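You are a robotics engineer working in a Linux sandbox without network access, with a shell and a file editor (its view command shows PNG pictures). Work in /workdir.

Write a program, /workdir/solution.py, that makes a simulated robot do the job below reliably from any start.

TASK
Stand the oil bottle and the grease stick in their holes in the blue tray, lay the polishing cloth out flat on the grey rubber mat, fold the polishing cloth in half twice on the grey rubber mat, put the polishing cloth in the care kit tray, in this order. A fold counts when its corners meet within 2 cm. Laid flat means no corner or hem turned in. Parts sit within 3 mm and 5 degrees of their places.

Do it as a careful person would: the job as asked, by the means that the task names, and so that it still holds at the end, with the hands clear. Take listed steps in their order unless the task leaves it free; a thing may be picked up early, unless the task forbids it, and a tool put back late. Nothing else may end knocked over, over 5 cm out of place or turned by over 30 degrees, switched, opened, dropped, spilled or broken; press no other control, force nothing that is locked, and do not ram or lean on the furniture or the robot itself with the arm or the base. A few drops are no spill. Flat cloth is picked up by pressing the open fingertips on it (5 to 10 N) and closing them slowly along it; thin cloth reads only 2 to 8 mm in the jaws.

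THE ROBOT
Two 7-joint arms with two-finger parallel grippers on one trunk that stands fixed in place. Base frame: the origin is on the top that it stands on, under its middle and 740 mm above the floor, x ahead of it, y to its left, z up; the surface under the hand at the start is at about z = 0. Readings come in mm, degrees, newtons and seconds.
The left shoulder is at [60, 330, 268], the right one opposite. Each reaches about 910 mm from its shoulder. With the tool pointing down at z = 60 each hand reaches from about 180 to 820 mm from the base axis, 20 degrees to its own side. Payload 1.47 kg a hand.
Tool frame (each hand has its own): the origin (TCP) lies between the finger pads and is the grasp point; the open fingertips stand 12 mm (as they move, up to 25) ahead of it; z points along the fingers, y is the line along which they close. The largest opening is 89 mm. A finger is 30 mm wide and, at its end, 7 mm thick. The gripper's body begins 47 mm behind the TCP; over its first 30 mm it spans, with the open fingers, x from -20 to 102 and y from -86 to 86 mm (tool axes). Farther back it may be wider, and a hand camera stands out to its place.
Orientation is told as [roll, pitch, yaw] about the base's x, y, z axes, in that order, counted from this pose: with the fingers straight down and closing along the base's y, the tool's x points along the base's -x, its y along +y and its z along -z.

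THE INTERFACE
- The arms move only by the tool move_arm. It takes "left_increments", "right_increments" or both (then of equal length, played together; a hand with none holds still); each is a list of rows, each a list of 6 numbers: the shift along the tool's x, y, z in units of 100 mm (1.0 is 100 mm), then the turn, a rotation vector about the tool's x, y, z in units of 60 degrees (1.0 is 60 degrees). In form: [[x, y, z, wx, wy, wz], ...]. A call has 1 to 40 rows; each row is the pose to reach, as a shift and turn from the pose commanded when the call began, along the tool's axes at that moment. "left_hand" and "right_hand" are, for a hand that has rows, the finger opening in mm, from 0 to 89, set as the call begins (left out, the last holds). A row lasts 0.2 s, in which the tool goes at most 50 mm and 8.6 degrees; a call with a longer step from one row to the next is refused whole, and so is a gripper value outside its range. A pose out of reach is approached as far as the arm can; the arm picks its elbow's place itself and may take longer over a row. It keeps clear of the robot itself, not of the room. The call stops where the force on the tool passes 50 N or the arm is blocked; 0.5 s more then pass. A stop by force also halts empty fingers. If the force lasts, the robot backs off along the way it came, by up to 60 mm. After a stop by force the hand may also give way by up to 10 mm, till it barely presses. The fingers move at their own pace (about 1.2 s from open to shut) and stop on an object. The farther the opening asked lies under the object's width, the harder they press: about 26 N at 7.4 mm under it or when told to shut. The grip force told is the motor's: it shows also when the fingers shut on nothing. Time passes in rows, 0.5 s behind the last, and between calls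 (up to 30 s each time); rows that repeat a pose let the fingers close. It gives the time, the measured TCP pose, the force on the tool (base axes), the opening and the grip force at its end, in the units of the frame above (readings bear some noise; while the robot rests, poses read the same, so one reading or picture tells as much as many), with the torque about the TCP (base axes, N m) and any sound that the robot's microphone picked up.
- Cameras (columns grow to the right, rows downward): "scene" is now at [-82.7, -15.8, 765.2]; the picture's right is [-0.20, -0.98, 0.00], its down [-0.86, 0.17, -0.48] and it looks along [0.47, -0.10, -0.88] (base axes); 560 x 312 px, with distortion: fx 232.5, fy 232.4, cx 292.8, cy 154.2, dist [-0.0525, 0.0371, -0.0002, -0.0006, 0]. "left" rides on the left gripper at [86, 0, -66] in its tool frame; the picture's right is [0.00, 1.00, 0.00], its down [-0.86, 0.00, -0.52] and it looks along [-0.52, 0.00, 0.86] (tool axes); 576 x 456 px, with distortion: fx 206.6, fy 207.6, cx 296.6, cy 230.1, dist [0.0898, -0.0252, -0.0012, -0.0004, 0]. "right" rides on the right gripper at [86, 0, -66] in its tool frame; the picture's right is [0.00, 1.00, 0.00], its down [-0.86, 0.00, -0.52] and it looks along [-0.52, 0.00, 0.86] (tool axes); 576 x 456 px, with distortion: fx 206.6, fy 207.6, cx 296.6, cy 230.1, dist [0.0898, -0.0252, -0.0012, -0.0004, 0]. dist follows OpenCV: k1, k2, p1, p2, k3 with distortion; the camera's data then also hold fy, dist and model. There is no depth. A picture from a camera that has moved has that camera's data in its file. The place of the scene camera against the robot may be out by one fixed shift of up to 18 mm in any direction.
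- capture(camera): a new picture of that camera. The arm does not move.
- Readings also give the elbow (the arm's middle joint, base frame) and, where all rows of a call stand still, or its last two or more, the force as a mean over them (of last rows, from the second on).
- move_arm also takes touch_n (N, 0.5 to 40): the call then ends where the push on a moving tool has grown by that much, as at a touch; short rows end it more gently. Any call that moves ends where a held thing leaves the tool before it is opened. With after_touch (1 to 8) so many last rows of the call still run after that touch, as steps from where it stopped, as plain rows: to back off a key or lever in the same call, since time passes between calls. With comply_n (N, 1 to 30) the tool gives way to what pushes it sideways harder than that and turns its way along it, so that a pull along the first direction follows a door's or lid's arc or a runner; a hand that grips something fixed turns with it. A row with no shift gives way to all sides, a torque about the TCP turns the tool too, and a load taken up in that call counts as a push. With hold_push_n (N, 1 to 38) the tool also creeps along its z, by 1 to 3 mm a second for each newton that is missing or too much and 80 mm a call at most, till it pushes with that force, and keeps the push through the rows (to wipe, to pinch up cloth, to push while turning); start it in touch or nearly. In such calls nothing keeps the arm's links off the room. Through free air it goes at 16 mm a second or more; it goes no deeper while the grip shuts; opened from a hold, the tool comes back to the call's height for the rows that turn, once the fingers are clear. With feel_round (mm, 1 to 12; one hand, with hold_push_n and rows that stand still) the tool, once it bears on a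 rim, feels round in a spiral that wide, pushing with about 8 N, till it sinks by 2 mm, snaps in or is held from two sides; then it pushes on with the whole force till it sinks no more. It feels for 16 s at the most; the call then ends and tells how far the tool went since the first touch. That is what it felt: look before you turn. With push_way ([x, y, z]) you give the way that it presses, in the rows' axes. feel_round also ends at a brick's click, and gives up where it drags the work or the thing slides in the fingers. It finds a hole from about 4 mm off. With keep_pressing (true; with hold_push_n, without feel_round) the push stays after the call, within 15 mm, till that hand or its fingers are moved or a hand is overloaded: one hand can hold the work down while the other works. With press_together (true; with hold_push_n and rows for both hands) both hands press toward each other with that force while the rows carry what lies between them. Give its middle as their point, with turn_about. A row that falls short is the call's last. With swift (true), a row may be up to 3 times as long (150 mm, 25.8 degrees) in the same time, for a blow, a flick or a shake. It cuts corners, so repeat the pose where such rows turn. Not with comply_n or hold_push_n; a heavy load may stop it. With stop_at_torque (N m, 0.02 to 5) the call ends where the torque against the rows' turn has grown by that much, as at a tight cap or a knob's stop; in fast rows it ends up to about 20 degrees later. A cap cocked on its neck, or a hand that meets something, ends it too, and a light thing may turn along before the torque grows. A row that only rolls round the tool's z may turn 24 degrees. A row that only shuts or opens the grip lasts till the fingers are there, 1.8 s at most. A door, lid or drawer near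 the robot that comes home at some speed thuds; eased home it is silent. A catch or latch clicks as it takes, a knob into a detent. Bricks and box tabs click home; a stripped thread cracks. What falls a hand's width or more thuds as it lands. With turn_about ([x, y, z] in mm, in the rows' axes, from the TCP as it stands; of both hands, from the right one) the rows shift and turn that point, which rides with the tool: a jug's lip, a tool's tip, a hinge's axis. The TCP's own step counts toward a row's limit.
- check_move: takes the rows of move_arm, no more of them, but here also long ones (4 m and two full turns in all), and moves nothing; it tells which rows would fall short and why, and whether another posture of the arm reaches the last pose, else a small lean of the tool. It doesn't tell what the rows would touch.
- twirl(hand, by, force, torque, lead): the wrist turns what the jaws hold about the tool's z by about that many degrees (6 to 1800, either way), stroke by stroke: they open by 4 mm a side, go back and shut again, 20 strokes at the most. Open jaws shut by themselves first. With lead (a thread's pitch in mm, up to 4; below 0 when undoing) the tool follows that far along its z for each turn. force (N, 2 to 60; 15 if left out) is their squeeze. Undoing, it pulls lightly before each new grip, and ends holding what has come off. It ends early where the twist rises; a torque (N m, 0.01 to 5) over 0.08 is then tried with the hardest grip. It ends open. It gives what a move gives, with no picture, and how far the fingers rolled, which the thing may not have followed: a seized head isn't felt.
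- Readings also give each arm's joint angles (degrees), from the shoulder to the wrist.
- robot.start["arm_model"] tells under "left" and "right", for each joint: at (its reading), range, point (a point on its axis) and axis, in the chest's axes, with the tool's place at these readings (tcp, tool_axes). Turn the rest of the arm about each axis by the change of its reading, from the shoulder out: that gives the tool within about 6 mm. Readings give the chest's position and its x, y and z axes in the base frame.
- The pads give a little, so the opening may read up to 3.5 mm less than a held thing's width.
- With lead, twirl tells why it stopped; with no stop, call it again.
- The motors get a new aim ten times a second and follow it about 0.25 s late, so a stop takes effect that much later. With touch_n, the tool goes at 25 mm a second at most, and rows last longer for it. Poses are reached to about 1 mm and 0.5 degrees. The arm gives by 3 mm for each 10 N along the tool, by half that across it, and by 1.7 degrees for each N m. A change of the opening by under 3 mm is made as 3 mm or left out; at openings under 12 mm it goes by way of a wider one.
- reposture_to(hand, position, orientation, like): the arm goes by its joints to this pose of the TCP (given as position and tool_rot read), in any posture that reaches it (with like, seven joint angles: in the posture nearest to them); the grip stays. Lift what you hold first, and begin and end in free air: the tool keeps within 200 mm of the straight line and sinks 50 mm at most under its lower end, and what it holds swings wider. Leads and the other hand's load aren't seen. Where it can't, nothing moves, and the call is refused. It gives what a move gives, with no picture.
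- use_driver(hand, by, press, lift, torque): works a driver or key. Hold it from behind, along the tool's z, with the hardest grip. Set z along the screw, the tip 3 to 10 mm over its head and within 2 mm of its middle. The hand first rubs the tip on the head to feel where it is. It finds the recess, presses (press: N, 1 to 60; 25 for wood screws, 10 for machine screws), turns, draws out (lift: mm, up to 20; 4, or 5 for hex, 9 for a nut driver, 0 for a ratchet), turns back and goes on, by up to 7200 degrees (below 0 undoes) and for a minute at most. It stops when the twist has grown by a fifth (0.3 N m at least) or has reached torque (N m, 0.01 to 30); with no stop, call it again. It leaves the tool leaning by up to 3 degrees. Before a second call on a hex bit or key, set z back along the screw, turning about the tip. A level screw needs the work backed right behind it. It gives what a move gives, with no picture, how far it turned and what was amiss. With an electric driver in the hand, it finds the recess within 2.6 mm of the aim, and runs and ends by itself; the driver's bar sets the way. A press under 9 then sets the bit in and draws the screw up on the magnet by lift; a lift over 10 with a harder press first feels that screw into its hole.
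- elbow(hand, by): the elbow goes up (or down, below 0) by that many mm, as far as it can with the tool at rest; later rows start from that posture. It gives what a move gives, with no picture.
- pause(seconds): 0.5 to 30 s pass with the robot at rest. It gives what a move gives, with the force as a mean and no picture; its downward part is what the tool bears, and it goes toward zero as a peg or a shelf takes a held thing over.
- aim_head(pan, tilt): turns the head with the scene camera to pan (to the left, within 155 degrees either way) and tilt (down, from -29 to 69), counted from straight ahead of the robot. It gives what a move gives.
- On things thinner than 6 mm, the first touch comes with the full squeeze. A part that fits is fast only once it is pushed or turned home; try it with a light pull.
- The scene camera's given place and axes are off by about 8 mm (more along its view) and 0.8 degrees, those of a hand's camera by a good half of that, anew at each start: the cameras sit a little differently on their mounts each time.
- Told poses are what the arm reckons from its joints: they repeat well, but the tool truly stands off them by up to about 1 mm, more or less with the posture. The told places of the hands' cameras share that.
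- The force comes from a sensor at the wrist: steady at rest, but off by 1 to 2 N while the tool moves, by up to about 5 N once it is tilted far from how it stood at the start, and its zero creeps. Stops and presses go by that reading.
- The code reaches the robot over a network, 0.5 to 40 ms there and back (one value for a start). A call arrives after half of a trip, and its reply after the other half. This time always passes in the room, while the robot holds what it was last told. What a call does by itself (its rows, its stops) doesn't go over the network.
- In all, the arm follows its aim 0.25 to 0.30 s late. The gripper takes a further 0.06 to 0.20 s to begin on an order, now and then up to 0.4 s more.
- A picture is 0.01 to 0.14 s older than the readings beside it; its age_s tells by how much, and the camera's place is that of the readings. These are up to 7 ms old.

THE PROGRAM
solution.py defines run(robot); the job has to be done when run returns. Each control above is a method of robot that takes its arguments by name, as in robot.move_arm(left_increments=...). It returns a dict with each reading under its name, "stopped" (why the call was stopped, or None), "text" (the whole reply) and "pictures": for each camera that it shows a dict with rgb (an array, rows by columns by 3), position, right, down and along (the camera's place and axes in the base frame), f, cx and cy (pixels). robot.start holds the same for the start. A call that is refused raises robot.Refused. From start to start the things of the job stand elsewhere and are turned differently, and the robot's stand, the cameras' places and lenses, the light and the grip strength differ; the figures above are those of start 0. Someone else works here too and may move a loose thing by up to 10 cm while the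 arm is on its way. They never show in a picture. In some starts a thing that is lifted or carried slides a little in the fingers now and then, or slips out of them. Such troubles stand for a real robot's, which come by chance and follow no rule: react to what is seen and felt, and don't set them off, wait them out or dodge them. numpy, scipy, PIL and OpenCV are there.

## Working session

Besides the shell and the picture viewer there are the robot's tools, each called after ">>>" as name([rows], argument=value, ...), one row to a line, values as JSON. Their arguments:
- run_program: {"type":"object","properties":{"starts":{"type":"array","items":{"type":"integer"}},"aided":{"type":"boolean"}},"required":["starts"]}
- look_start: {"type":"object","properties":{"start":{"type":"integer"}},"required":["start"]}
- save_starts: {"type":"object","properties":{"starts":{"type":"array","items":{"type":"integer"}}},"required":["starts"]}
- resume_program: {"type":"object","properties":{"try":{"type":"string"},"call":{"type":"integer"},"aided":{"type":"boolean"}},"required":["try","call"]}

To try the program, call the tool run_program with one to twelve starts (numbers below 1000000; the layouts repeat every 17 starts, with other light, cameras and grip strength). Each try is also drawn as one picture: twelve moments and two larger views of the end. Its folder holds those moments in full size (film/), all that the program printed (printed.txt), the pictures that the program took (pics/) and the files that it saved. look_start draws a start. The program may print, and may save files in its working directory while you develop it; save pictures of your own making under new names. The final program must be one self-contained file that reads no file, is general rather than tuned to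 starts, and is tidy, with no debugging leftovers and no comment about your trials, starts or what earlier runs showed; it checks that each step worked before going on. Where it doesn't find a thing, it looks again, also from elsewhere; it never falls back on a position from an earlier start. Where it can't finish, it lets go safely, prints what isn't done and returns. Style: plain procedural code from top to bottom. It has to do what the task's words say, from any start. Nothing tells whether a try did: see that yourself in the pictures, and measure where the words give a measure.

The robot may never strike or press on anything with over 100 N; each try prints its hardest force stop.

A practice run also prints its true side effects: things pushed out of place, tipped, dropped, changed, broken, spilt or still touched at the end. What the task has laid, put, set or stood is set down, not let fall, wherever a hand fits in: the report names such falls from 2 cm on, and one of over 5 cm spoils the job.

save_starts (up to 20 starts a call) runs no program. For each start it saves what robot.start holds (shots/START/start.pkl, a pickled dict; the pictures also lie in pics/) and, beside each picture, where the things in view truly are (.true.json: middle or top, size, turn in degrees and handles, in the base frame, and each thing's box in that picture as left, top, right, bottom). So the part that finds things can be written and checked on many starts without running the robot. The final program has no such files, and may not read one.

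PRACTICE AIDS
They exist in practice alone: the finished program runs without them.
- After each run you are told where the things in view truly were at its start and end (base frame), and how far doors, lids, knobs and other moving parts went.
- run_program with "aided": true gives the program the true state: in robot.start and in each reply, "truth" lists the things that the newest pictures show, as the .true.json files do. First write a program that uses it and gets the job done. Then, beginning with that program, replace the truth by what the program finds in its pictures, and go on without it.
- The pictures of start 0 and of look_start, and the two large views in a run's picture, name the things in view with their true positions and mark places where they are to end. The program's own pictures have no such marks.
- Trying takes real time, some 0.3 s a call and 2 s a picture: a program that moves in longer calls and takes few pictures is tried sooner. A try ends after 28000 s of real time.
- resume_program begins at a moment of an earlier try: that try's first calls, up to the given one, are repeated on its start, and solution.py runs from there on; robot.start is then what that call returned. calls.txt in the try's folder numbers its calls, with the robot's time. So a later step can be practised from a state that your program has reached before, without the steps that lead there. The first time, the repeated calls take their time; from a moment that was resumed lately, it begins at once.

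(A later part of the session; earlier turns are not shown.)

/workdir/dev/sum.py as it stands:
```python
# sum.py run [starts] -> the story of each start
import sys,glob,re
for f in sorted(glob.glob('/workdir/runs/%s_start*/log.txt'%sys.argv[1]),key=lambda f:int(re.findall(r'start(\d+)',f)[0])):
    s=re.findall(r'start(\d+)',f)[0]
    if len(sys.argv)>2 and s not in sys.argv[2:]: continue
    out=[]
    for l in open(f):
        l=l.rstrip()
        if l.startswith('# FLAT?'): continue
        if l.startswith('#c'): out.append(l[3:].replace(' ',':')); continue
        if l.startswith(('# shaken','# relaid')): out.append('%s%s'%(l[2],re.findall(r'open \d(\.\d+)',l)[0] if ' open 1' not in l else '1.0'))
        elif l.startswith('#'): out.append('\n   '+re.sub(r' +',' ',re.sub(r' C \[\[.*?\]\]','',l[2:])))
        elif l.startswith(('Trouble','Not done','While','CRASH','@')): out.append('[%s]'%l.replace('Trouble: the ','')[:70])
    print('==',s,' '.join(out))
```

```bash
cd /workdir; sed -n 350,400p src/p0_head.py; sed -n 1,215p src/p1_sight.py
```

```text
    travel_together({hand: parked(hand) for hand in empty if hand not in goals and length(pose_of(hand)[0] - parked(hand)[0]) > 30},
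                    grip=89, exact=False)
    travel_together(goals, **options)


def travel_together(goals, **options):
    routes = {}
    for hand, (p1, R1) in goals.items():
        p0, R0 = pose_of(hand)
        floor = CLEAR if length(increment((p0, R0), (at(p1, p0[2]), R1))) > 0.7 else 0
        if p0[2] < max(floor, 80) - 10:
            move({hand: [(at(p0, max(floor, 80)), R0)]})
        routes[hand] = [(at(p1, max(p1[2], floor)), R1), (p1, R1)]
    if routes:
        move(routes, arc=True, **options)


def let_go():
    """Set down whatever is still in the fingers, open them and draw the hands up."""
    holding = [hand for hand in G["holding"] if reading(hand, "finger_gap") >= G["holding"][hand]]
    G["holding"].clear()

    def to_height(hands, z, **options):
        if hands:
            move({hand: [(at(pose_of(hand)[0], z), pose_of(hand)[1])] for hand in hands}, exact=False, **options)

    def open_and_leave(hand):
        if pose_of(hand)[0][2] < CLEAR:
            stay([hand], 3, max(50, reading(hand, "finger_gap")))
            to_height([hand], CLEAR)

    steps = [lambda: to_height([hand for hand in holding if pose_of(hand)[0][2] > 130], 130),
             lambda: to_height([hand for hand in holding if pose_of(hand)[0][2] > 60], 45, step=5, touch_n=4),
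             *(lambda hand=hand: open_and_leave(hand) for hand in HANDS)]
    for step in steps:
        try:
            step()
        except RuntimeError as trouble:
            print("While letting go:", trouble)
# ---------------------------------------------------------------- pictures

def camera_frame(picture, mount):
    axes = picture["told_axes"]
    return picture["told_place"] + axes @ mount[:3], axes @ turn(mount[3:])


def prepared(shot, camera):
    """A picture with its camera's mount and colour cast corrected."""
    picture = dict(shot, camera=camera, told_place=np.array(shot["position"], float),
                   told_axes=np.c_[shot["right"], shot["down"], shot["along"]])
    picture["place"], picture["axes"] = camera_frame(picture, G["mount"][camera])
    picture["rgb"] = shot["rgb"].astype(np.float32) * G["gain"][camera].astype(np.float32)
    k1, k2, _, _, k3 = shot["dist"]
    r2 = np.arange(1, 6, 0.05)
    picture["widest"] = r2[np.argmax(np.r_[1 + 3 * k1 * r2 + 5 * k2 * r2 ** 2 + 7 * k3 * r2 ** 3, 0][1:] < 0.2)]
    return picture


def capture(camera):
    return prepared(G["robot"].capture(camera=camera)["pictures"][camera], camera)


def project(picture, points):
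    x, y, z = np.moveaxis((points - picture["place"]) @ picture["axes"], -1, 0)
    x, y = x / np.maximum(z, 1e-3), y / np.maximum(z, 1e-3)
    k1, k2, p1, p2, k3 = picture["dist"]
    seen = x * x + y * y < picture["widest"]
    r2 = np.minimum(x * x + y * y, picture["widest"])
    radial = 1 + r2 * (k1 + r2 * (k2 + r2 * k3))
    column = picture["f"] * (x * radial + 2 * p1 * x * y + p2 * (r2 + 2 * x * x)) + picture["cx"]
    row = picture["fy"] * (y * radial + p1 * (r2 + 2 * y * y) + 2 * p2 * x * y) + picture["cy"]
    return np.where(seen, [row, column], -1e4)


def ramp(value, low, high):
    return np.clip((value - low) / (high - low), 0, 1)


def layer(picture, name):
    """How much each pixel has of a colour, 0 to 1, or its plain brightness."""
    if name not in picture:
        r, g, b = np.moveaxis(cv2.GaussianBlur(picture["rgb"], (0, 0), 0.6), -1, 0)
        total = r + g + b + 30
        plain = ramp((np.maximum(np.maximum(r, g), b) - np.minimum(np.minimum(r, g), b)) / total, 0.11, 0.07)
        picture.update(
            seen=np.ones_like(r), light=(r + g + b) / 3, redness=r,
            green=ramp((g - r) / total, 0.07, 0.12) * ramp((b - g) / total, 0.06, 0.03),
            grey=plain * ramp(g, 65, 85) * ramp(g, 215, 185),
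            white=plain * ramp(g, 80, 120),
            black=ramp(g - r, 22, 12) * ramp(b - r, 25, 15) * ramp(np.maximum(r, g), 115, 85),
            red=ramp((r - g) / total, 0.12, 0.34),
            yellow=ramp((g - b) / total, 0.06, 0.19) * ramp((r - g) / total, 0.24, 0.17) * ramp(r - g, -12, 2),
            blue=ramp((b - r) / total, 0.25, 0.33) * ramp((g - r) / total, 0.10, 0.15) * ramp(b - g, 5, 20),
            sky=ramp((b - g) / total, 0.02, 0.06) * ramp(b, 55, 90)
            * ramp((b - r) / total, 0.06, 0.10) * ramp((b - r) / total, 0.33, 0.26))
    return picture[name]


def colour(picture, name, points):
    return map_coordinates(layer(picture, name), project(picture, points), order=1)


def grid(middle, half, cell):
    steps = np.arange(-half, half + cell / 2, cell)
    return np.stack(np.meshgrid(middle[0] + steps, middle[1] + steps, indexing="ij"), -1)


def look_down(hand, target, height, turned=None):
    """Take a picture with the hand's camera from above a place."""
    if turned is None:
        now = yaw_and_lean(hand, *pose_of(hand))[0]
        turned = np.clip(wrist_turn(hand, target, now), 30, 330)
        turned = min(turned + np.arange(-180, 181, 30), key=lambda t: abs(t - turned) / 30 + 99 * (not 30 <= t <= 330)
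                     + view_cost(hand, target, height, azimuth(hand, target) + SIDE[hand] * t))
    yaw = azimuth(hand, target) + SIDE[hand] * turned
    travel({hand: tip_pose(hand, view_tip(target, height, yaw), yaw)}, grip=89, exact=False)
    return capture(hand)


def view_tip(target, height, yaw):
    return at(target[:2] + (70 - 0.4 * height) * way(yaw), height)


def view_cost(hand, target, height, yaw):
    tip = view_tip(target, height, yaw)
    hindrance = sum(max(260 - length(tip[:2] - 50 * way(yaw) - pose_of(h)[0][:2]), 0) for h in G["holding"])
    return strain(hand, tip) / 3 + yaw_cost(hand, [tip], [yaw]) + hindrance / 5


def survey():
    travel({})
    G["survey"] = capture("scene")
    return G["survey"]


def search_pictures(hands, first=None):
    """Pictures for a search: where the thing was last, from the head, then from all over the table."""
    if first is not None:
        yield look_down(min(hands, key=lambda hand: strain(hand, at(first, 280))), first, 280)
    yield survey()
    for angle, hand in itertools.product((-10, -45, 30), hands):
        yield look_down(hand, G["shoulder"][hand][:2] + 400 * way(SIDE[hand] * angle), 300)
    yield look_down("left", G["shoulder"]["left"][:2] + 620 * way(-5), 280)


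def best_rectangle(picture, middle, half, z, size, bands, cell, angles):
    """The rectangle that best shows each colour in its band, which is counted outward from the edge."""
    ground = grid(middle, half, cell)
    maps = [colour(picture, name, at(ground, z)).astype(np.float32) for name, _, _ in bands]
    stamp = grid((0, 0), cell * np.ceil((length(size) / 2 + 30) / cell), cell)
    best = (-1, None, None)
    for angle in angles:
        outside = (np.abs(local(stamp, (0, 0), angle)) - np.divide(size, 2)).max(-1)
        score = 0
        for image, (_, inner, outer) in zip(maps, bands):
            band = ramp(outside, inner - cell / 2, inner + cell / 2) * ramp(outside, outer + cell / 2, outer - cell / 2)
            score += cv2.filter2D(image, -1, np.float32(band / band.sum()), borderType=cv2.BORDER_CONSTANT)
        if score.max() / len(bands) > best[0]:
            best = (score.max() / len(bands), ground.reshape(-1, 2)[score.argmax()], float(angle))
    return best


# ---------------------------------------------------------------- the mat, and the cameras' mounts

def rough_mat(picture, middle, half):
    bands = [("grey", -400, -6), ("grey", -22, -6), ("green", 4, 16)]
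    return best_rectangle(picture, middle, half, MAT_Z, MAT_SIZE, bands, 5, range(0, 180, 2))


def mat_edges(picture, middle, angle):
    """Sight lines, in camera axes, to points on the mat's edges, and the side each belongs to."""
    across = np.arange(-18, 18.1, 0.25)
    points, sides = [], []
    for side in range(4):
        out, along = way(angle + 90 * side), way(angle + 90 * side + 90)
        for s in np.linspace(-0.46, 0.46, 40) * MAT_SIZE[1 - side % 2]:
            line = at(middle + s * along + np.outer(MAT_SIZE[side % 2] / 2 + across, out), MAT_Z)
            pixels = project(picture, line).T
            pixel = np.clip(36 / max(length(pixels[-1] - pixels[0]), 1e-3) / 0.25, 2, 14)
            slope = gaussian_filter1d(colour(picture, "redness", line), 0.7 * pixel, order=1)
            k = int(np.argmin(slope))
            inside, outside = k - int(3 * pixel), k + int(3 * pixel)
            if inside < 0 or outside >= len(line) or colour(picture, "seen", line).min() < 1:
                continue
            if colour(picture, "grey", line[[inside]]) > 0.8 and colour(picture, "green", line[[outside]]) > 0.8:
                points.append(line[k])
                sides.append(side)
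    return unit((np.reshape(points, (-1, 3)) - picture["place"]) @ picture["axes"]), np.array(sides, int)


def fit_mat(pictures, middle, angle):
    """Fit the mat's place and the cameras' mounts together to the edges in several pictures."""
    cameras = sorted({picture["camera"] for picture in pictures})

    def mount(x, camera):
        return x[3 + 6 * cameras.index(camera):][:6]

    def misses(x):
        out = [mount(x, camera) / np.repeat([25, 1.5] if camera == "scene" else [6, 0.7], 3) for camera in cameras]
        for picture, (rays, sides) in zip(pictures, edges):
            place, axes = camera_frame(picture, mount(x, picture["camera"]))
            rays = rays @ axes.T
            distance = (MAT_Z - place[2]) / rays[:, 2]
            hit = place[:2] + distance[:, None] * rays[:, :2]
            off = ((hit - x[:2]) * way(x[2] + 90 * sides).T).sum(1) - np.take(MAT_SIZE, sides % 2) / 2
            out.append(off * -rays[:, 2] * picture["f"] / distance / 0.5)
        return np.concatenate(out)

    x = np.r_[middle, angle, np.concatenate([G["mount"][camera] for camera in cameras])]
    for _ in range(3):
        for picture in pictures:
            picture["place"], picture["axes"] = camera_frame(picture, mount(x, picture["camera"]))
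        edges = [mat_edges(picture, x[:2], x[2]) for picture in pictures]
        x = least_squares(misses, x, loss="soft_l1").x
    if sum(len(sides) for _, sides in edges) < 50 * len(cameras) or np.median(np.abs(misses(x))) > 1:
        raise RuntimeError("the mat's edges were not seen well")
    G["mount"].update({camera: mount(x, camera) for camera in cameras})
    G["mat"] = (x[:2], x[2])


def balance(picture, middle):
    """Take the mat's grey as the camera's measure of colour."""
    spots = at(grid(middle, 150, 15).reshape(-1, 2), MAT_Z)
    pixels = project(picture, spots[colour(picture, "grey", spots) > 0.8]).round().astype(int)
    if pixels.shape[1] > 20:
        G["gain"][picture["camera"]] *= np.array([130, 135, 140]) / np.median(picture["rgb"][tuple(pixels)], 0)


def find_mat():
    for first in search_pictures(HANDS):
        score, first_middle, angle = rough_mat(first, (400, 100), 650)
        if score > 0.62:
            break
    else:
        raise RuntimeError("the mat was not found")
    pictures, middle = [], first_middle
    for hand in ("right", "left"):
        pictures.append(look_down(hand, middle, 310, 130))
        _, middle, angle = rough_mat(pictures[-1], middle, 330)
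        balance(pictures[-1], middle)
        corners = [middle + a * 150 * way(angle) + b * 130 * way(angle + 90) for a in (-1, 1) for b in (-1, 1)]
        corners.sort(key=lambda corner: abs(length(corner - G["shoulder"][hand][:2]) - 460))
        pictures += [look_down(hand, corners[0], 210, 40), look_down(hand, corners[1], 130, 220)]
    if first["camera"] == "scene":
        balance(first, first_middle)
        G["mount"]["scene"][:3] += first["told_axes"].T @ at(middle - first_middle, 0)
        pictures.append(first)
    fit_mat(pictures, middle, angle)


# ---------------------------------------------------------------- the tray

def fit_hole(picture, near, radius, reach):
    """The best round rim of this radius near a place, dark inside: its contrast and its middle."""
```

```bash
cd /workdir; cat src/p3_cloth.py
```

```text
# ---------------------------------------------------------------- pinching and carrying cloth

def fingertips(hand):
    p, R = pose_of(hand)
    return p + TIP * R[:, 2]


def yaw_now(hand):
    return yaw_and_lean(hand, *pose_of(hand))[0]


def tips_ahead(gap):
    return np.interp(gap, (0, 25, 40, 55, 70, 89), (24.6, 25.3, 24.4, 22.1, 18.8, 12.3))


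def load_of(hand):
    """The force in N and the torque in N mm on a hand, in its tool's axes."""
    return np.array([reading(hand, "contact_force"), np.multiply(reading(hand, "torque"), 1000)]) @ pose_of(hand)[1]


def evening_roll(hand):
    """The roll that makes the two fingertips of a pressing hand bear alike. One that bears little slides over cloth."""
    force, torque = load_of(hand) - G["unloaded"][hand]
    gap = reading(hand, "finger_gap")
    moment = torque[0] + tips_ahead(gap) * force[1]
    return moment * (0.0012 + 0.8 / (gap / 2 + 3.5) ** 2)


def work_pressed(paths, gap=None, most=0.3):
    """Go on pressing, and take each hand from the first of its poses through the others."""
    rolls = {hand: turn((np.clip(evening_roll(hand), -most, most), 0, 0)) for hand in paths}
    play({hand: [(p, R @ rolls[hand]) for p, R in poses[1:]] for hand, poses in paths.items()}, gap,
         {hand: poses[0] for hand, poses in paths.items()}, hold_push_n=PUSH)


def press_on(hands):
    """From just above the cloth, press on it with both fingertips of each hand."""
    G["unloaded"] = {hand: load_of(hand) for hand in hands}
    for _ in range(3):
        stay(hands, 6, hold_push_n=PUSH)
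        if min(G["unloaded"][hand][0, 2] - load_of(hand)[0, 2] for hand in hands) > PUSH / 2:
            break
    else:
        raise RuntimeError("the fingertips met nothing to press on")
    for _ in range(3):
        if max(abs(evening_roll(hand)) for hand in hands) < 0.25:
            break
        work_pressed({hand: [pose_of(hand)] * 3 for hand in hands}, most=0.8)


def jaws_pose(hand, grip, depth, gap, z, stack=0):
    """Fingers astride an edge, with their tips at height z and the inner one a depth inside it, whatever the gap.

    The outer finger is held lower by the stack under the inner one.
    """
    edge, inward, yaw = grip
    tilt = leaning(inward, np.degrees(np.arctan2(stack, max(gap, 12) + 7)))
    pitched = (tool(yaw) @ turn((0, pitch, 0)) for pitch in sorted(range(-32, 33, 4), key=abs))
    R = tilt @ min(pitched, key=lambda R: overreach(hand, at(edge + depth / 2 * inward, MAT_Z + TIP), R, 10))
    return at(edge + (depth - max(gap, 3) / 2) * inward, z) - tips_ahead(gap) * R[:, 2], R


def press_and_slide(grips, stances, above, stack=0):
    """Come down on the cloth, and work the fingers through stances: each the inner one's depth, and the gap."""
    move({hand: [jaws_pose(hand, grip, *stances[0], ground_height(grip[0] + stances[0][0] * grip[1]) + above + rise, stack)
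                 for rise in (45, 16, 0)] for hand, grip in grips.items()}, step=25, rest=2)
    press_on(grips)
    for before, after in itertools.pairwise(np.array(stances, float)):
        work_pressed({hand: [jaws_pose(hand, grip, *stance, 0, stack) for stance in (before, (before + after) / 2, after)]
                      for hand, grip in grips.items()}, after[1])


def take_up(hands):
    """Lift what has been pinched a little. The arms spring back from pressing, and longer moves are true again."""
    G["holding"].update(dict.fromkeys(hands, 1.0))
    move({hand: [shifted(hand, 14 * UP)] for hand in hands}, rest=1)


def hover_for_pinch(grips):
    travel({hand: jaws_pose(hand, grip, *PINCH[0], 90) for hand, grip in grips.items()}, grip=PINCH[0][1], rest=1, exact=False)


def on_one_level(picture, grip):
    """A grip on an edge that is still there, moved inward until its outer finger has no step to climb."""
    edge, inward, yaw = grip
    inside, outside = (colour(picture, "yellow", at(edge + np.outer(run, inward), MAT_Z)) for run in ((25, 35, 45), (-15, -22, -30)))
    if inside.max() < 0.5 or outside.min() > 0.5 and beyond_mat(edge) < -10:
        raise RuntimeError("the cloth is no longer where it was")
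    for shift in range(0, 60, 3):
        finger = edge + (shift - 16) * inward + np.outer((-8, 8), way(bearing(inward) + 90))
        table = sum(colour(picture, name, at(finger - 8 * inward, 0)) for name in ("green", "yellow")) > 0.5
        if np.where(table | (beyond_mat(finger) < 0), ground_height(finger), -1).max() >= ground_height(edge + (shift + 42) * inward):
            return edge + shift * inward, inward, yaw
    raise RuntimeError("there is no room for a finger beside the cloth")


def close_on(grips, picture_of, above, stack=LAYER, stances=PINCH):
    """Pinch the cloth at each hand's (edge, inward, yaw), if the pictures show its edge there."""
    grips = {hand: on_one_level(picture_of[hand], grip) for hand, grip in grips.items()}
    press_and_slide(grips, stances, above, stack)
    G["inward"].update({hand: bearing(inward) - yaw for hand, (_, inward, yaw) in grips.items()})
    take_up(grips)


def pinch_corners(grips):
    """Take a corner with each hand, after a close look at it."""
    hover_for_pinch(grips)
    pictures = {hand: capture(hand) for hand in grips}
    for hand, (corner, inward, yaw) in grips.items():
        seen = tip_near(pictures[hand], corner, inward, 25)
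        grips[hand] = (corner if seen is None else seen, inward, yaw)
    close_on(grips, pictures, 8)


def smooth(grips, stroke=SMOOTH):
    """Press the outer finger on the cloth just inside its edge, and draw it outward."""
    travel({hand: jaws_pose(hand, grip, *stroke[0], 58) for hand, grip in grips.items()}, grip=stroke[0][1], rest=1, exact=False)
    press_and_slide(grips, stroke, 10)
    move({hand: [shifted(hand, 60 * UP)] for hand in grips})


def grip_now(hand):
    """The edge that a hand holds, as it will lie when it is flat again."""
    inward = way(yaw_now(hand) + G["inward"][hand])
    return fingertips(hand)[:2] - (PINCH[-1][0] - 1.5) * inward, inward, yaw_now(hand)


def set_free(hands):
    """Let the held corners spring open, and smooth them down."""
    grips = {hand: grip_now(hand) for hand in hands}
    release(hands, 45)
    smooth(grips)


def poses_along(hand, tips, yaws):
    """Poses for the fingertips' way on from where they are; the wrist stops short of its travel's ends."""
    turns = [wrist_turn(hand, p, yaw) for p, yaw in zip([fingertips(hand), *tips], [yaw_now(hand), *yaws])]
    turns = np.clip(np.unwrap(turns, period=360)[1:], 10, 350)
    return [tip_pose(hand, tip, azimuth(hand, tip) + SIDE[hand] * turned) for tip, turned in zip(tips, turns)]


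def way_along(profile, origin, body):
    return [at(origin + s * body, MAT_Z + z) for s, z in profile]


def hem_between(left, right):
    """A line between the hands: its middle, the bearing that it faces and its width."""
    return (left + right) / 2, wrap(bearing(left - right) - 90), length((left - right)[:2])


def hem_ends(hand, middles, facings, width):
    return [middle + at(SIDE[hand] * width / 2 * way(facing + 90), 0) for middle, facing in zip(middles, facings)]


def hem_cost(middles, facing, width):
    """How awkward it is to carry a hem through these places; the arms must not come to cross."""
    ends = {hand: hem_ends(hand, middles, [facing] * len(middles), width) for hand in HANDS}
    cost = (facing / 15) ** 2 + 3 * max(abs(facing) - 60, 0)
    for hand in HANDS:
        strains = [strain(hand, tip) for tip in ends[hand]]
        cost += max(strains) + strains[-1] + 2 * max(10 - beyond_tray(ends[hand]).min(), 0)
    return cost


def carry_hem(middles, facing=None, width=None, step=30, **options):
    """Carry what both hands hold through these places. It turns and widens on the way to the first."""
    start, facing_now, width_now = hem_between(*map(fingertips, HANDS))
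    turned = 0 if facing is None else wrap(facing - facing_now)
    shares = np.linspace(0, 1, int(abs(turned) / 15) + 2)[1:]
    middles = [start + share * (middles[0] - start) for share in shares] + list(middles[1:])
    turns = turned * np.r_[shares, np.ones(len(middles) - len(shares))]
    ends = {hand: hem_ends(hand, middles, facing_now + turns, width or width_now) for hand in HANDS}
    return move({hand: poses_along(hand, ends[hand], yaw_now(hand) + turns) for hand in HANDS}, step=step, **options)


def plan_hem(ends, slant, middles, facing):
    """The cost and the grips of taking a hem by its corners and carrying it through these places.

    The cloth's body lies to the left of the way from the first end to the second.
    """
    body = way(bearing(ends[1] - ends[0]) + 90)
    corners = dict(zip(HANDS, sorted(ends, key=lambda end: -end[1])))
    middle, facing_now, width = hem_between(*corners.values())
    width -= 80 * way(slant)[1]
    cost = hem_cost([at(middle + 30 * body, MAT_Z)], facing_now, width) + abs(facing - facing_now) / 10
    grips = {}
    for hand, corner in corners.items():
        outward = SIDE[hand] * way(facing_now + 90)
        inward, yaw = way(slant) @ [body, -outward], bearing(way(slant) @ [-outward, -body])
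        tips = [at(corner + 30 * inward, MAT_Z), *hem_ends(hand, middles, [facing] * len(middles), width)]
        yaws = yaw + np.r_[0, np.full(len(middles), facing - facing_now)]
        # The cameras go on the outside where they can; between hands that are close they have no room.
        costs = [yaw_cost(hand, tips, yaws), yaw_cost(hand, tips, yaws + 180) + 20 + 5 * max(250 - width, 0)]
        grips[hand] = (corner, inward, yaw + 180 * np.argmin(costs))
        pitch = np.degrees(length(jaws_pose(hand, grips[hand], *PINCH[0], MAT_Z)[1][:2, 2]))
        cost += min(costs) + strain(hand, tips[0]) + 4 * pitch
    return cost + hem_cost(middles, facing, width), grips


def side_of(ends):
    """Whether the cloth's body lies ahead of this hem (1) or behind it (-1)."""
    return 1 if ends[0][1] > ends[1][1] else -1


def lift_hem(body, slack):
    """Peel the cloth off the table, rising toward its body so as not to drag it."""
    middle, _, width = hem_between(*map(fingertips, HANDS))
    carry_hem(way_along([(20, 45), (50, 130), (110, 320)], middle[:2], body), width=max(width - slack, min(width, APART)), step=40)


def stretch():
    """Draw the hands apart, in front of the robot, until the cloth between them is taut. Gives their distance."""
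    middle = at(np.mean([G["shoulder"][hand] for hand in HANDS], 0)[:2] + (340, 0), 340)
    carry_hem([middle], 0, rest=2)
    if not carry_hem([middle], 0, 470, step=5, touch_n=3):
        raise RuntimeError("the cloth did not come taut")
    check_hold()
    return hem_between(*map(fingertips, HANDS))[2] - 8


def square_hands(side, width):
    """Turn each hand to suit a corner of the hem that they hold, with the cloth's body on this side of it."""
    carry_hem([hem_between(*map(fingertips, HANDS))[0]], width=width - 12)
    move({hand: poses_along(hand, [fingertips(hand)], [bearing((side, -SIDE[hand])) - G["inward"][hand]]) for hand in HANDS})


# ---------------------------------------------------------------- laying the cloth out flat

def off_table(points):
    spots = at(points, 0)
    table = colour(G["survey"], "green", spots) + colour(G["survey"], "yellow", spots) > 0.5
    return np.where(table | (beyond_mat(points) < 0), 0, 60) + np.maximum(70 - beyond_tray(points), 0)


def pinch_edge(picture, outline):
    """Take the cloth by its edge, best a hand's width along a hem from a flat corner. Gives the hand that has it."""
    inward, unlikely = inward_of(outline, 20), np.full(len(outline), 40.0)
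    for tip, sign, run in itertools.product(tips_of(picture, outline), (1, -1), range(80, 130)):
        k = (tip["index"] + sign * run) % len(outline)
        unlikely[k] = min(unlikely[k], tip["fault"] + 3 * max(run - length(outline[k] - tip["place"]), 0) + abs(run - 105) / 5)
    unlikely += np.abs(bends(outline)) / 5 + G["dice"].uniform(0, 6, len(outline))

    def grip(hand, k, slant):
        closing = way(bearing(inward[k]) + slant)
        return outline[k], closing, best_yaw(hand, [at(outline[k], 0)], [bearing(closing) + 90])

    def cost(choice):
        hand, k, _ = choice
        tip = at(outline[k] + 30 * inward[k], MAT_Z)
        return (unlikely[k] + 1.5 * strain(hand, tip) + yaw_cost(hand, [tip], [grip(*choice)[2]])
                + off_table(outline[[k]] - 15 * inward[k])[0] / 2 - 4 * SIDE[hand])
    hand, k, slant = min(itertools.product(HANDS, range(0, len(outline), 10), (-28, 28)), key=cost)
    grips = {hand: grip(hand, k, slant)}
    hover_for_pinch(grips)
    close_on(grips, {hand: capture(hand)}, 20)
    return hand


def pinch_top(outline):
    """Take only the top layer of folded cloth, off its middle. Gives the hand that has it."""
    box = box_of(outline)
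    spot = box.mean(0) + G["dice"].choice((-1, 1), 2) * (0.22, 0.1) @ (box[1:3] - box[:2])
    hand, along = min(HANDS, key=lambda hand: strain(hand, at(spot, MAT_Z))), bearing(box[1] - box[0])
    grips = {hand: (spot - 15 * way(along), way(along), 0, best_yaw(hand, [at(spot, 0)], [along]) - along)}
    travel({hand: ridge_pose(grips[hand], RIDGE_GAPS[0], 70)}, grip=RIDGE_GAPS[0])
    press_down(grips, RIDGE_GAPS[0], 20)
    close_ridge(grips)
    take_up(grips)
    return hand


def drag_out(hand):
    """Let the cloth hang from one hand and trail it out, so that a corner comes to lie at its far end."""
    def cost(choice):
        end, body = choice[0], way(SIDE[hand] * choice[1])
        tails = end + np.outer((0, 250, 350, 450), body)
        return (sum(strain(hand, tip) for tip in way_along(DRAG[::3], end, body)) + off_table(tails).sum()
                + sum(strain(OTHER[hand], at(tail, MAT_Z)) for tail in tails[1:])
                + abs(choice[1] + 90) / 5 + length(tails[2] - G["mat"][0]) / 20)
    end, angle = min(itertools.product(grid(G["mat"][0], 240, 40).reshape(-1, 2), range(-135, -44, 15)), key=cost)
    body = way(SIDE[hand] * angle)
    tips = [at(fingertips(hand), 300)] + way_along(DRAG, end, body)
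    move({hand: [tip_pose(hand, tips[0], yaw_now(hand))]
          + [tip_pose(hand, tip, azimuth(hand, tip) + SIDE[hand] * 150) for tip in tips[1:]]}, step=35)
    return end + 300 * body


def pinch_tip(hand, near, score):
    """Look at the cloth about a place, and take the tip that scores best among those clear of the other hand."""
    picture, outline = look_at_cloth(hand, near, 240)
    tips = [] if outline is None else tips_of(picture, outline)
    tips = [tip for tip in tips if length(tip["place"] + 30 * tip["inward"] - fingertips(OTHER[hand])[:2]) > APART - 25]
    if not tips:
        raise RuntimeError("no free corner of the cloth was seen")
    best = max(tips, key=lambda tip: score(tip["place"]) - min(tip["fault"], 30))
    corner, inward = best["place"], best["inward"]
    pinch_corners({hand: (corner, inward, best_yaw(hand, [at(corner + 30 * inward, 0)], [bearing(inward) + 90]))})
    return inward


def trail_out(width):
    """Lay what hangs between the hands toward the robot, with its lowest tip on the mat."""
    def cost(choice):
        end, facing = choice
        lowest = end + np.outer((200, 310), way(facing))
        return (hem_cost(way_along(TRAIL[::3], end, way(facing)), facing, width)
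                + off_table(lowest).sum() + np.clip(beyond_mat(lowest) + 40, 0, 60).sum() / 3
                + sum(strain(hand, at(lowest[1], MAT_Z)) for hand in HANDS))
    end, facing = min(itertools.product(grid(G["mat"][0], 240, 40).reshape(-1, 2), range(-60, 61, 20)), key=cost)
    carry_hem(way_along(TRAIL, end, way(facing)), facing, width)
    return end, way(facing)


def plan_lay(side):
    """The cost, way and facing of the best lay on the mat, with the body ahead of the hem (1) or behind it (-1)."""
    middle, angle = G["mat"]
    plans = []
    for facing, shift, lay in itertools.product(wrap(angle + np.arange(0, 360, 90)), (-25, 0, 25), LAYS):
        end = middle + shift * way(angle) - side * (CLOTH / 2 - 25) * way(facing)
        middles = way_along(lay, end, side * way(facing))
        plans.append((hem_cost(middles[::3], facing, 290) + abs(shift) / 6 - lay[0][0] / 4, middles, facing))
    return min(plans, key=lambda plan: plan[0])


def lay_flat(side, width):
    _, middles, facing = plan_lay(side)
    carry_hem(middles[:1], facing, width, rest=3)
    carry_hem(middles[1:], facing, width)
    G["cloth"] = G["mat"][0]
    set_free(HANDS)


def shake_out(picture, outline):
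    """From any heap, get to two neighbouring corners: what hangs lowest is a corner."""
    folded = 0.8 * area(box_of(outline)) < area(outline) < 0.62 * CLOTH ** 2 and beyond_mat(outline).max() < 30
    older = pinch_top(outline) if folded else pinch_edge(picture, outline)
    G["cloth"] = None
    tail = drag_out(older)
    pinch_tip(OTHER[older], tail, lambda tip: length(tip - fingertips(older)[:2]))
    lift_hem(np.zeros(2), 30)
    width = stretch()
    for _ in range(3):
        end, body = trail_out(width)
        kept = fingertips(OTHER[older])[:2]
        release([older], 50)
        inward = pinch_tip(older, end + 170 * body, lambda tip: (tip - end) @ body - max(270 - length(tip - kept), 0))
        facing = hem_between(*map(fingertips, HANDS))[1]
        side = np.sign(inward @ way(facing))
        lift_hem(side * way(facing), 30)
        width = stretch()
        if 240 < width < 320:
            square_hands(side, width)
            return lay_flat(side, stretch())
        older = OTHER[older]
    trail_out(width)
    release(HANDS, 50)


def plan_relay(picture, outline):
    """The grips and the side of the best hem that lies whole and flat, or None."""
    plans = []
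    for a, b in itertools.permutations(tips_of(picture, outline), 2):
        ends = np.array([a["place"], b["place"]])
        edge = np.roll(outline, -a["index"], 0)[:(b["index"] - a["index"]) % len(outline)]
        crooked = np.abs(local(edge, ends[0], bearing(ends[1] - ends[0]))[:, 1]).max()
        short = abs(length(ends[1] - ends[0]) - CLOTH)
        if short < 35 and crooked < 25 and max(a["fault"], b["fault"]) < 25 and abs(ends[1, 1] - ends[0, 1]) > 110:
            side = side_of(ends)
            _, middles, facing = plan_lay(side)
            cost, grips = plan_hem(ends, 45, middles[::3], facing)
            plans.append((cost / 4 + short + crooked + a["fault"] + b["fault"] + G["dice"].uniform(0, 8), grips, side))
    if plans:
        travel({})
    for _, grips, side in sorted(plans, key=lambda plan: plan[0]):
        if in_reach({hand: [jaws_pose(hand, grip, *PINCH[0], z) for z in (CLEAR, MAT_Z)] for hand, grip in grips.items()}):
            return grips, side
    return None


def lay_again(grips, side):
    pinch_corners(grips)
    lift_hem(side * way(hem_between(*map(fingertips, HANDS))[1]), 5)
    lay_flat(side, stretch())


def smooth_corner(corner, inward):
    """Look closely at a corner from the side, and stroke it out if it is bent. True if it then lies flat."""
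    def cost(choice):
        return strain(choice[0], spot) + yaw_cost(choice[0], [spot], [choice[1]])
    spot = at(corner + 30 * inward, MAT_Z)
    hand, yaw = choice = min(itertools.product(HANDS, bearing(inward) + np.array([-90, 90])), key=cost)
    if cost(choice) > 50:
        return corner_seen(look_down(hand, corner + 60 * inward, 240), corner, inward)[1] < 15
    for stroke in (SMOOTH, SMOOTH_LONG, SMOOTH, None):
        travel({hand: tip_pose(hand, at(corner + 15 * inward - 20 * way(yaw), 80), yaw)}, grip=89, exact=False)
        corner, fault = corner_seen(capture(hand), corner, inward)
        if fault < 6 or stroke is None:
            return fault < 13
        smooth({hand: (corner, inward, yaw)}, stroke)


def lies_spread(corners):
    return corners is not None and np.abs(sides_of(corners) - CLOTH - 3).max() < 12 and beyond_mat(corners).max() < 10


def flatten():
    for _ in range(8):
        picture, outline = find_cloth()
        corners = corners_of(outline)
        if lies_spread(corners):
            if all(smooth_corner(corner, unit(corners.mean(0) - corner)) for corner in corners):
                G["folds"] = 0
                return
            picture, outline = find_cloth()
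        plan = area(outline) > 0.6 * CLOTH ** 2 and plan_relay(picture, outline)
        if plan:
            lay_again(*plan)
        else:
            shake_out(picture, outline)
    raise RuntimeError("the cloth would not lie flat")
```

```bash
cd /workdir; cat src/p4_fold.py src/p5_run.py; cat dev/x4.py; cat dev/build.sh
```

```text
# ---------------------------------------------------------------- lifting the cloth by a fold line
# The fingers pinch up a ridge at each end of the line. Both halves then hang from it and are trailed down together.

def ridge_pose(grip, gap, z):
    """Fingers astride a fold line, with the outer edges of their tips at its end. A pitch lifts the inner edges."""
    end, inward, pitch, flip = grip
    tilt = leaning(inward, pitch)
    R = tilt @ tool(bearing(inward) + flip)
    return at(end, z + 30 * max(-way(pitch)[1], 0)) + 15 * tilt @ at(inward, 0) - tips_ahead(gap) * R[:, 2], R


def stations_of(middle, turned, end, body, roll):
    """The places and turns of a held fold line's middle, from the pinch to the end of the lay."""
    places = way_along(FOLD_LAY, end, body)
    places[-1][2] -= 0.3 * roll
    top = at(middle, places[0][2])
    turns = [leaning(body, share * roll) @ turn(share * turned * UP) for share in (0.33, 0.67, 1)]
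    return ([(at(middle, MAT_Z), np.eye(3)), (top, np.eye(3))]
            + [(top + share * (places[0] - top), T) for share, T in zip((0.33, 0.67), turns)]
            + [(place, turns[-1]) for place in places])


def course_of(pose, stations):
    return [(place + T @ (pose[0] - stations[0][0]), T @ pose[1]) for place, T in stations]


def course_cost(hand, course):
    """How far poses are out of reach, or too near the last joint's ends or what the hand must not touch."""
    tips = [p + TIP * R[:, 2] for p, R in course]
    yaws = [bearing(-R[:, 0]) for _, R in course]
    return 3 * max(overreach(hand, *pose, 20) for pose in course) + max(nearness(hand, tip) for tip in tips) + yaw_cost(hand, tips, yaws)


def arms_crowding(poses):
    """By how much one hand's wrist comes too near the other arm, seen from above."""
    wrists = {hand: (p - 247 * R[:, 2])[:2] for hand, (p, R) in poses.items()}
    arms = {hand: np.linspace(G["shoulder"][hand][:2], wrists[hand], 12) for hand in HANDS}
    return max(190 - min(length(arms[hand] - wrists[OTHER[hand]]).min() for hand in HANDS), 0)


def pitches_for(inward, loose):
    """The pitches that suit a fold line's end: on one layer, at loose hems, or on the crease of a fold."""
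    return (0, -14, 14) if loose is None else (20,) if inward @ loose < 0 else (8,)


def ridge_grips(ends, loose, stations=None):
    """The cost, grips and courses of the best way to pinch a fold line's ends and take it through these stations.

    Where the cloth is folded already, loose points from its crease to its hems.
    """
    grips, courses, total = {}, {}, 0
    for hand, end in ends.items():
        options, inward = [], unit(ends[OTHER[hand]] - end)
        for pitch, flip in itertools.product(pitches_for(inward, loose), FLIPS[1 if loose is None else 2]):
            pose = ridge_pose((end, inward, pitch, flip), 0, MAT_Z)
            course = course_of(pose, stations) if stations else [pose]
            options.append((course_cost(hand, course) + abs(pitch) + flip / 10, (end, inward, pitch, flip), course))
        cost, grips[hand], courses[hand] = min(options, key=lambda option: option[0])
        total += cost
    return total + max(arms_crowding(dict(zip(courses, poses))) for poses in zip(*courses.values())), grips, courses


def sequel_cost(layers, middle, body):
    """How badly it suits the next step that a fold lies at middle, with its hems toward body."""
    if layers == 2:
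        return abs(wrap(bearing(body) - bearing(-way_into_bay()))) / 3
    return min(ridge_grips({hand: middle + a * SIDE[hand] * CLOTH / 4 * body for hand in HANDS}, body)[0] for a in (-1, 1))


def plan_fold(lines, layers):
    """The best grips on one of these fold lines, and the stations of a lay that leaves the cloth well on the mat."""
    loose = None if layers == 1 else G["body"]
    choices = [dict(zip(HANDS, ends)) for line in lines for ends in (line, line[::-1])]
    choices = sorted(choices, key=lambda ends: ridge_grips(ends, loose)[0])[:len(lines)]
    middles = G["mat"][0] + grid((0, 0), 70, 70).reshape(-1, 2) @ [way(G["mat"][1]), way(G["mat"][1] + 90)]
    plans = []
    for facing, side, middle in itertools.product(range(-90, 91, 15), (1, -1), middles):
        body, across = side * way(facing), way(facing + 90)
        margin = -beyond_mat([middle + (a * body + b * across * 2 / layers) * CLOTH / 4 for a in (-1, 1) for b in (-1, 1)]).max()
        cost = 2 * max(25 - margin, 0) + length(middle - G["mat"][0]) / 20 + sequel_cost(layers, middle, body)
        for ends, roll in itertools.product(choices * int(margin > 4), ROLLS[layers]):
            centre, facing_now, _ = hem_between(*ends.values())
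            stations = stations_of(centre, wrap(facing - facing_now), middle - (CLOTH / 4 - 25) * body, body, roll)
            awkward, grips, courses = ridge_grips(ends, loose, stations)
            awkward += 3 * max(30 - beyond_tray([stations[4][0][:2] + a * across * CLOTH / 2 / layers for a in (-1, 1)]).min(), 0)
            plans.append((cost + awkward + abs(wrap(facing - facing_now)) / 10 - roll, courses, grips, stations, middle, body))
    plans.sort(key=lambda plan: plan[0])
    return next((plan for plan in plans[:25] if in_reach(plan[1])), plans[0])[2:]


def hover_over(grips, gap):
    """Bring the hands over their grips from outside, so that they cannot meet on the way."""
    travel({hand: ridge_pose((grip[0] - 40 * grip[1], *grip[1:]), gap, 110) for hand, grip in grips.items()}, grip=gap, exact=False)
    move({hand: [ridge_pose(grip, gap, 42)] for hand, grip in grips.items()}, rest=1)


def hem_ahead(hand, grip, gap):
    """How far inward from a grip the cloth begins, on the worse of the two fingers' sides."""
    end, inward = grip[:2]
    steps = np.arange(-30, 30, 0.25)
    asides = np.outer((-1, 1), (gap / 2 - 7, gap / 2 + 14))[..., None, None] * way(bearing(inward) + 90)
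    yellow = colour(capture(hand), "yellow", at(end + steps[:, None] * inward + asides, MAT_Z + LAYER)) > 0.5
    if yellow[..., 0].any() or not yellow.any(-1).all():
        raise RuntimeError("the cloth is no longer where it was")
    return steps[yellow.argmax(-1)].mean(1).max()


def slid(grip, by, pitch=None):
    end, inward, own_pitch, flip = grip
    return end + by * inward, inward, own_pitch if pitch is None else pitch, flip


def press_down(grips, gap, above=10):
    move({hand: [ridge_pose(grip, gap, above + rise) for rise in (12, 0)] for hand, grip in grips.items()}, step=15, rest=2)
    press_on(grips)


def shift_pressed(grips, goals, gaps, shares):
    """While the fingers press on the cloth, take them from one set of grips and one gap to another."""
    paths = {}
    for hand, grip in grips.items():
        by, pitch = (goals[hand][0] - grip[0]) @ grip[1], goals[hand][2] - grip[2]
        paths[hand] = [ridge_pose(slid(grip, share * by, grip[2] + share * pitch), gaps[0] + share * (gaps[1] - gaps[0]), 0)
                       for share in (0, *shares)]
    work_pressed(paths, gaps[1] if gaps[1] != gaps[0] else None)
    return goals


def close_ridge(grips):
    for gaps in itertools.pairwise(RIDGE_GAPS):
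        shift_pressed(grips, grips, gaps, (0.5, 1))


def bare_lower_hem(grips, hand, gap):
    """Draw the upper hem back with flat fingertips, and rock them over onto the hem below.

    Fingers that close on the upper layer alone only drag it over the lower one.
    """
    pitch = grips[hand][2]
    grips = {**grips, hand: slid(grips[hand], hem_ahead(hand, grips[hand], gap) - 13, 0)}
    press_down(grips, gap)
    grips = shift_pressed(grips, {**grips, hand: slid(grips[hand], 14)}, (gap, gap), (0.25, 0.5, 0.75, 1, 1))
    more = hem_ahead(hand, grips[hand], gap) + 2
    if more > 14:
        raise RuntimeError("the hems do not lie together")
    grips = shift_pressed(grips, {**grips, hand: slid(grips[hand], more)}, (gap, gap), (0.5, 1))
    return shift_pressed(grips, {**grips, hand: slid(grips[hand], 0, pitch)}, (gap, gap), (0.3, 0.6, 1, 1, 1))


def lay_down(grips, stations):
    """Take the pinched fold line, a little slack, through a lay's stations. Let it go and draw the fingers out."""
    courses = {hand: course_of((pose_of(hand)[0] + at(grip[1], 0), ridge_pose(grip, 0, 0)[1]), stations) for hand, grip in grips.items()}
    take_up(grips)
    move({hand: course[1:5] for hand, course in courses.items()}, step=30, rest=2)
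    move({hand: course[5:] for hand, course in courses.items()}, step=25, rest=1)
    release(grips, 36)
    move({hand: [shifted(hand, -50 * pose_of(hand)[1][:, 2])] for hand in grips})


def lying_as(size):
    """The cloth's corners and its outline. It has to lie as a rectangle of this size."""
    _, outline = find_cloth()
    corners = corners_of(outline)
    if corners is None or np.abs(np.sort(sides_of(corners)) - np.repeat(size, 2) - 4).max() > 18:
        G["folds"] = None
        raise RuntimeError("the cloth does not lie as it should")
    return corners, outline


def edge_middle(corners, outline, direction):
    """The middle of the cloth's side that faces a direction, and the way inward from it."""
    middles = (corners + np.roll(corners, -1, 0)) / 2
    middle = middles[np.argmax(middles @ direction)]
    inward = unit(corners.mean(0) - middle)
    depth, aside = local(outline, middle, bearing(inward)).T
    return middle + np.median(depth[(np.abs(aside) < 35) & (depth < 50)]) * inward, inward


def fold(layers):
    """Fold the cloth in half, from one layer or from two."""
    corners, outline = lying_as((CLOTH / layers, CLOTH))
    directions = unit(np.diff(corners[:3], axis=0)) if layers == 1 else [G["body"]]
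    lines = [[edge_middle(corners, outline, a * direction)[0] for a in (1, -1)] for direction in directions]
    grips, stations, middle, body = plan_fold(lines, layers)
    hover_over(grips, RIDGE_GAPS[0])
    if layers == 1:
        grips = {hand: slid(grip, hem_ahead(hand, grip, RIDGE_GAPS[0]) + 7) for hand, grip in grips.items()}
        press_down(grips, RIDGE_GAPS[0])
    else:
        loose = max(HANDS, key=lambda hand: grips[hand][0] @ G["body"])
        grips = bare_lower_hem({**grips, OTHER[loose]: slid(grips[OTHER[loose]], 9)}, loose, RIDGE_GAPS[0])
    G["folds"] = None
    close_ridge(grips)
    lay_down(grips, stations)
    G["cloth"], G["body"], G["folds"] = middle, body, layers


# ---------------------------------------------------------------- putting the cloth in the tray

def bay_middle():
    return G["tray"][0] + BAY_OFFSET * way(G["tray"][1])


def way_into_bay():
    """The direction from the mat into the bay, square to one of its low walls."""
    return max((way(G["tray"][1] + angle) for angle in (90, 180, 270)), key=lambda entry: entry @ (bay_middle() - G["mat"][0]))


def draw_into_bay(edge, inward):
    """Take the folded cloth by the middle of its last fold, and draw it low over the tray's wall."""
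    entry = way_into_bay()
    end = bay_middle() + 48 * entry
    tips = [at(edge + 20 * inward, 40), *way_along([step for step in INTO_BAY if step[0] <= max((end - edge) @ entry, 0)], end, -entry)]
    turns = np.r_[0, np.full(len(tips) - 1, wrap(bearing(-entry) - bearing(inward)))]
    grips = {"left": (edge, inward, best_yaw("left", tips, bearing(inward) + 90 + turns))}
    hover_for_pinch(grips)
    close_on(grips, {"left": capture("left")}, 16, 4 * LAYER, PINCH_FOLDED)
    G["body"] = unit(inward - entry)
    move({"left": poses_along("left", tips, yaw_now("left") + turns)}, step=20, rest=1)
    release(["left"], 45)
    move({"left": [shifted("left", 70 * UP)]})
    G["cloth"], G["body"] = bay_middle(), -entry


def stow_cloth():
    for _ in range(3):
        find_tray()
        corners, outline = lying_as((CLOTH / 2, CLOTH / 2))
        if np.abs(local(outline, bay_middle(), G["tray"][1])).max() < BAY / 2 + 6:
            return
        draw_into_bay(*edge_middle(corners, outline, -G["body"]))
    raise RuntimeError("the cloth did not come to lie in the tray")


# ---------------------------------------------------------------- the job

def begin(robot):
    cameras = HANDS + ("scene",)
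    G.update({"robot": robot, "reading": robot.start, "holding": {}, "stowed": {}, "tray": None, "hole end": None,
              "cloth": None, "inward": {}, "folds": None, "dice": np.random.default_rng(0),
              "mount": {c: np.zeros(6) for c in cameras}, "gain": {c: np.ones(3) for c in cameras},
              "shoulder": {h: np.add(robot.start["chest position"], robot.start["arm_model"][h]["point"][1]) for h in HANDS}})


def see_to_cloth():
    """Go on from as many folds as the cloth is known to have."""
    if G["folds"] is None:
        flatten()
    if G["folds"] == 0:
        fold(1)
    if G["folds"] == 1:
        fold(2)
    stow_cloth()


def worked(tries, step, *arguments):
    for _ in range(tries):
        try:
            step(*arguments)
            return True
        except RuntimeError as trouble:
            print("Trouble:", trouble)
            let_go()
    return False


def run(robot):
    begin(robot)
    steps = [("finding the mat", 3, find_mat), *(("standing the %s in its hole" % name, 6, stow_part, name) for name in PARTS),
             ("flattening, folding and stowing the cloth", 20, see_to_cloth)]
    for k, (_, *step) in enumerate(steps):
        if not worked(*step):
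            print("Not done:", "; ".join(step[0] for step in steps[k:]))
            break
    worked(2, travel, {})
LIMIT = 750
def pairs():
    c = true_corners(); return "pairs " + " ".join("%.0f" % v for v in sorted(length(c[i] - c[j]) for i in range(4) for j in range(i))[:6])
def offs(c, body):
    c = c[np.argsort(c[:, 2])]; l = local(c, c[0, :2], bearing(body))
    return " ".join("(%3.0f %3.0f z%2.0f)" % (*p, z) for p, z in zip(l, c[:, 2])) + " max %.0f" % max(length(a - b) for a in c for b in c)
def groups():
    c = true_corners()
    if G["folds"] == 2: return [c]
    c = c[np.argsort(c[:, :2] @ way(bearing(G["body"]) + 90))]; return [c[:2], c[2:]]
def peek():
    for c in groups():
        corner = c[:, :2].mean(0); mid = np.array(D["truth"]["polishing cloth"]["centre"][:2]); across = way(bearing(G["body"]) + 90)
        inward = unit(-G["body"] + np.sign((mid - corner) @ across) * across); tip = at(corner - 10 * inward, 50 if beyond_tray(corner) > 60 else 70)
        hand = min(HANDS, key=lambda h: strain(h, tip) + yaw_cost(h, [tip], [bearing(inward)]))
        if strain(hand, tip) + yaw_cost(hand, [tip], [bearing(inward)]) < 30:
            travel({hand: tip_pose(hand, tip, bearing(inward))}, grip=89, exact=False); capture(hand)
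def _after(name, text, then=None):
    f = globals()[name]
    def _w(*a, **k):
        if G["reading"]["t"] > LIMIT and name in ("shake_out", "lay_again"): raise SystemError("time")
        out = f(*a, **k)
        print(text(*a), "t%.0f" % G["reading"]["t"], _cloth())
        if then: then()
        return out
    globals()[name] = _w
_after("shake_out", lambda *a: "# shaken")
_after("lay_again", lambda *a: "# relaid")
_after("lies_spread", lambda c: "# FLAT? " + ("none" if c is None else "%s mat %.0f" % (sides_of(c).round(), beyond_mat(c).max())))
_cs = corner_seen
def corner_seen(picture, corner, inward):
    q, fault = _cs(picture, corner, inward); c = true_corners(); k = length(c[:, :2] - q).argmin()
    print("#c %d f%.0f(%.0f,z%.0f)" % (k, fault, length(c[k, :2] - q), c[k, 2]))
    return q, fault
_ut = untwist
def untwist(hand):
    t, j = G["reading"]["t"], reading(hand, "joint angles"); _ut(hand)
    if G["reading"]["t"] > t: print("  UNTWIST", hand, j, "->", reading(hand, "joint angles"), "%.1f s" % (G["reading"]["t"] - t))
_after("flatten", lambda: "# FLAT sides %s z %s" % (sides_of(true_corners()).round(), true_corners()[:, 2]))
_after("fold", lambda n: "# FOLD%d " % n + " | ".join(offs(c, G["body"]) for c in groups()), peek)
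_after("draw_into_bay", lambda *a: "# DRAWN " + offs(true_corners(), G["body"]))
_after("stow_cloth", lambda: "# STOWED")
#!/bin/bash
# build.sh [extra.py]  -> dev solution with hooks
cd /workdir
cat src/p[0-9]*.py dev/trace.py dev/res.py $(for f in "$@"; do echo dev/$f; done) dev/hooks.py > solution.py
python3 -m py_compile solution.py && wc -l solution.py
```

```bash
cd /workdir; python3 dev/sum.py 084 3 4 13 15 2>&1 | cut -c1-190
```

```text
== 3 [oil bottle has slid in the fingers] s.95 r.95 r.95 r.99 r.97 r.99 r.94 r.94 [cloth would not lie flat] r.93 [@ out of time]
== 4 s.83 r.97 r1.0 3:f4(1,z4) 0:f5(4,z4) 1:f4(2,z4) 2:f5(5,z7) 
   FLAT sides [335. 335. 333. 334.] z [4. 4. 7. 4.] t429 top 10 open 1.00 
   FOLD1 ( 0 0 z10) ( 32 -27 z23) max 44 | ( 0 0 z 4) (-13 4 z 4) max 13 t469 top 23 open 0.51 
   FOLD2 ( 0 0 z 4) (-14 11 z 6) ( 1 12 z16) ( 4 -18 z17) max 36 t519 top 34 open 0.26 
   DRAWN ( 0 0 z 5) (-15 11 z 7) ( 1 -6 z14) (-13 -6 z14) max 24 t569 top 30 open 0.26 
   STOWED t572 top 30 open 0.26
== 13 s.35 [Trouble: no free corner of the cloth was seen] s.99 r1.0 2:f5(6,z4) 1:f7(8,z14) 1:f2(4,z11) 0:f5(8,z4) 3:f6(3,z10) 
   FLAT sides [336. 330. 331. 335.] z [ 4. 11. 4. 10.] t552 top 12 open 1.00 
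   FOLD1 ( 0 0 z 8) ( 5 5 z13) max 9 | ( 0 0 z 4) ( 2 6 z 5) max 6 t587 top 18 open 0.51 
   FOLD2 ( 0 0 z 4) (-10 11 z 4) ( 3 11 z 6) ( -6 17 z12) max 20 t649 top 33 open 0.26 
   DRAWN ( 0 0 z 5) (-13 8 z 5) ( 2 12 z 7) (-17 14 z13) max 23 t700 top 31 open 0.26 [cloth does not lie as it should] s.50 [@ out of time]
== 15 s.94 [right hand lost its hold] [Trouble: no free corner of the cloth was seen] [Trouble: no free corner of the cloth was seen] [Trouble: no free corner of the cloth was seen] s.78 r1.
   FLAT sides [329. 336. 337. 336.] z [ 4. 10. 6. 4.] t701 top 13 open 1.00 
   FOLD1 ( 0 0 z 4) ( 5 -7 z14) max 13 | ( 0 0 z 7) ( -2 6 z 8) max 6 t737 top 24 open 0.51 [arm was stopped: stopped in row 1 (left hand): the force on the tool p] [@ out of time]
```

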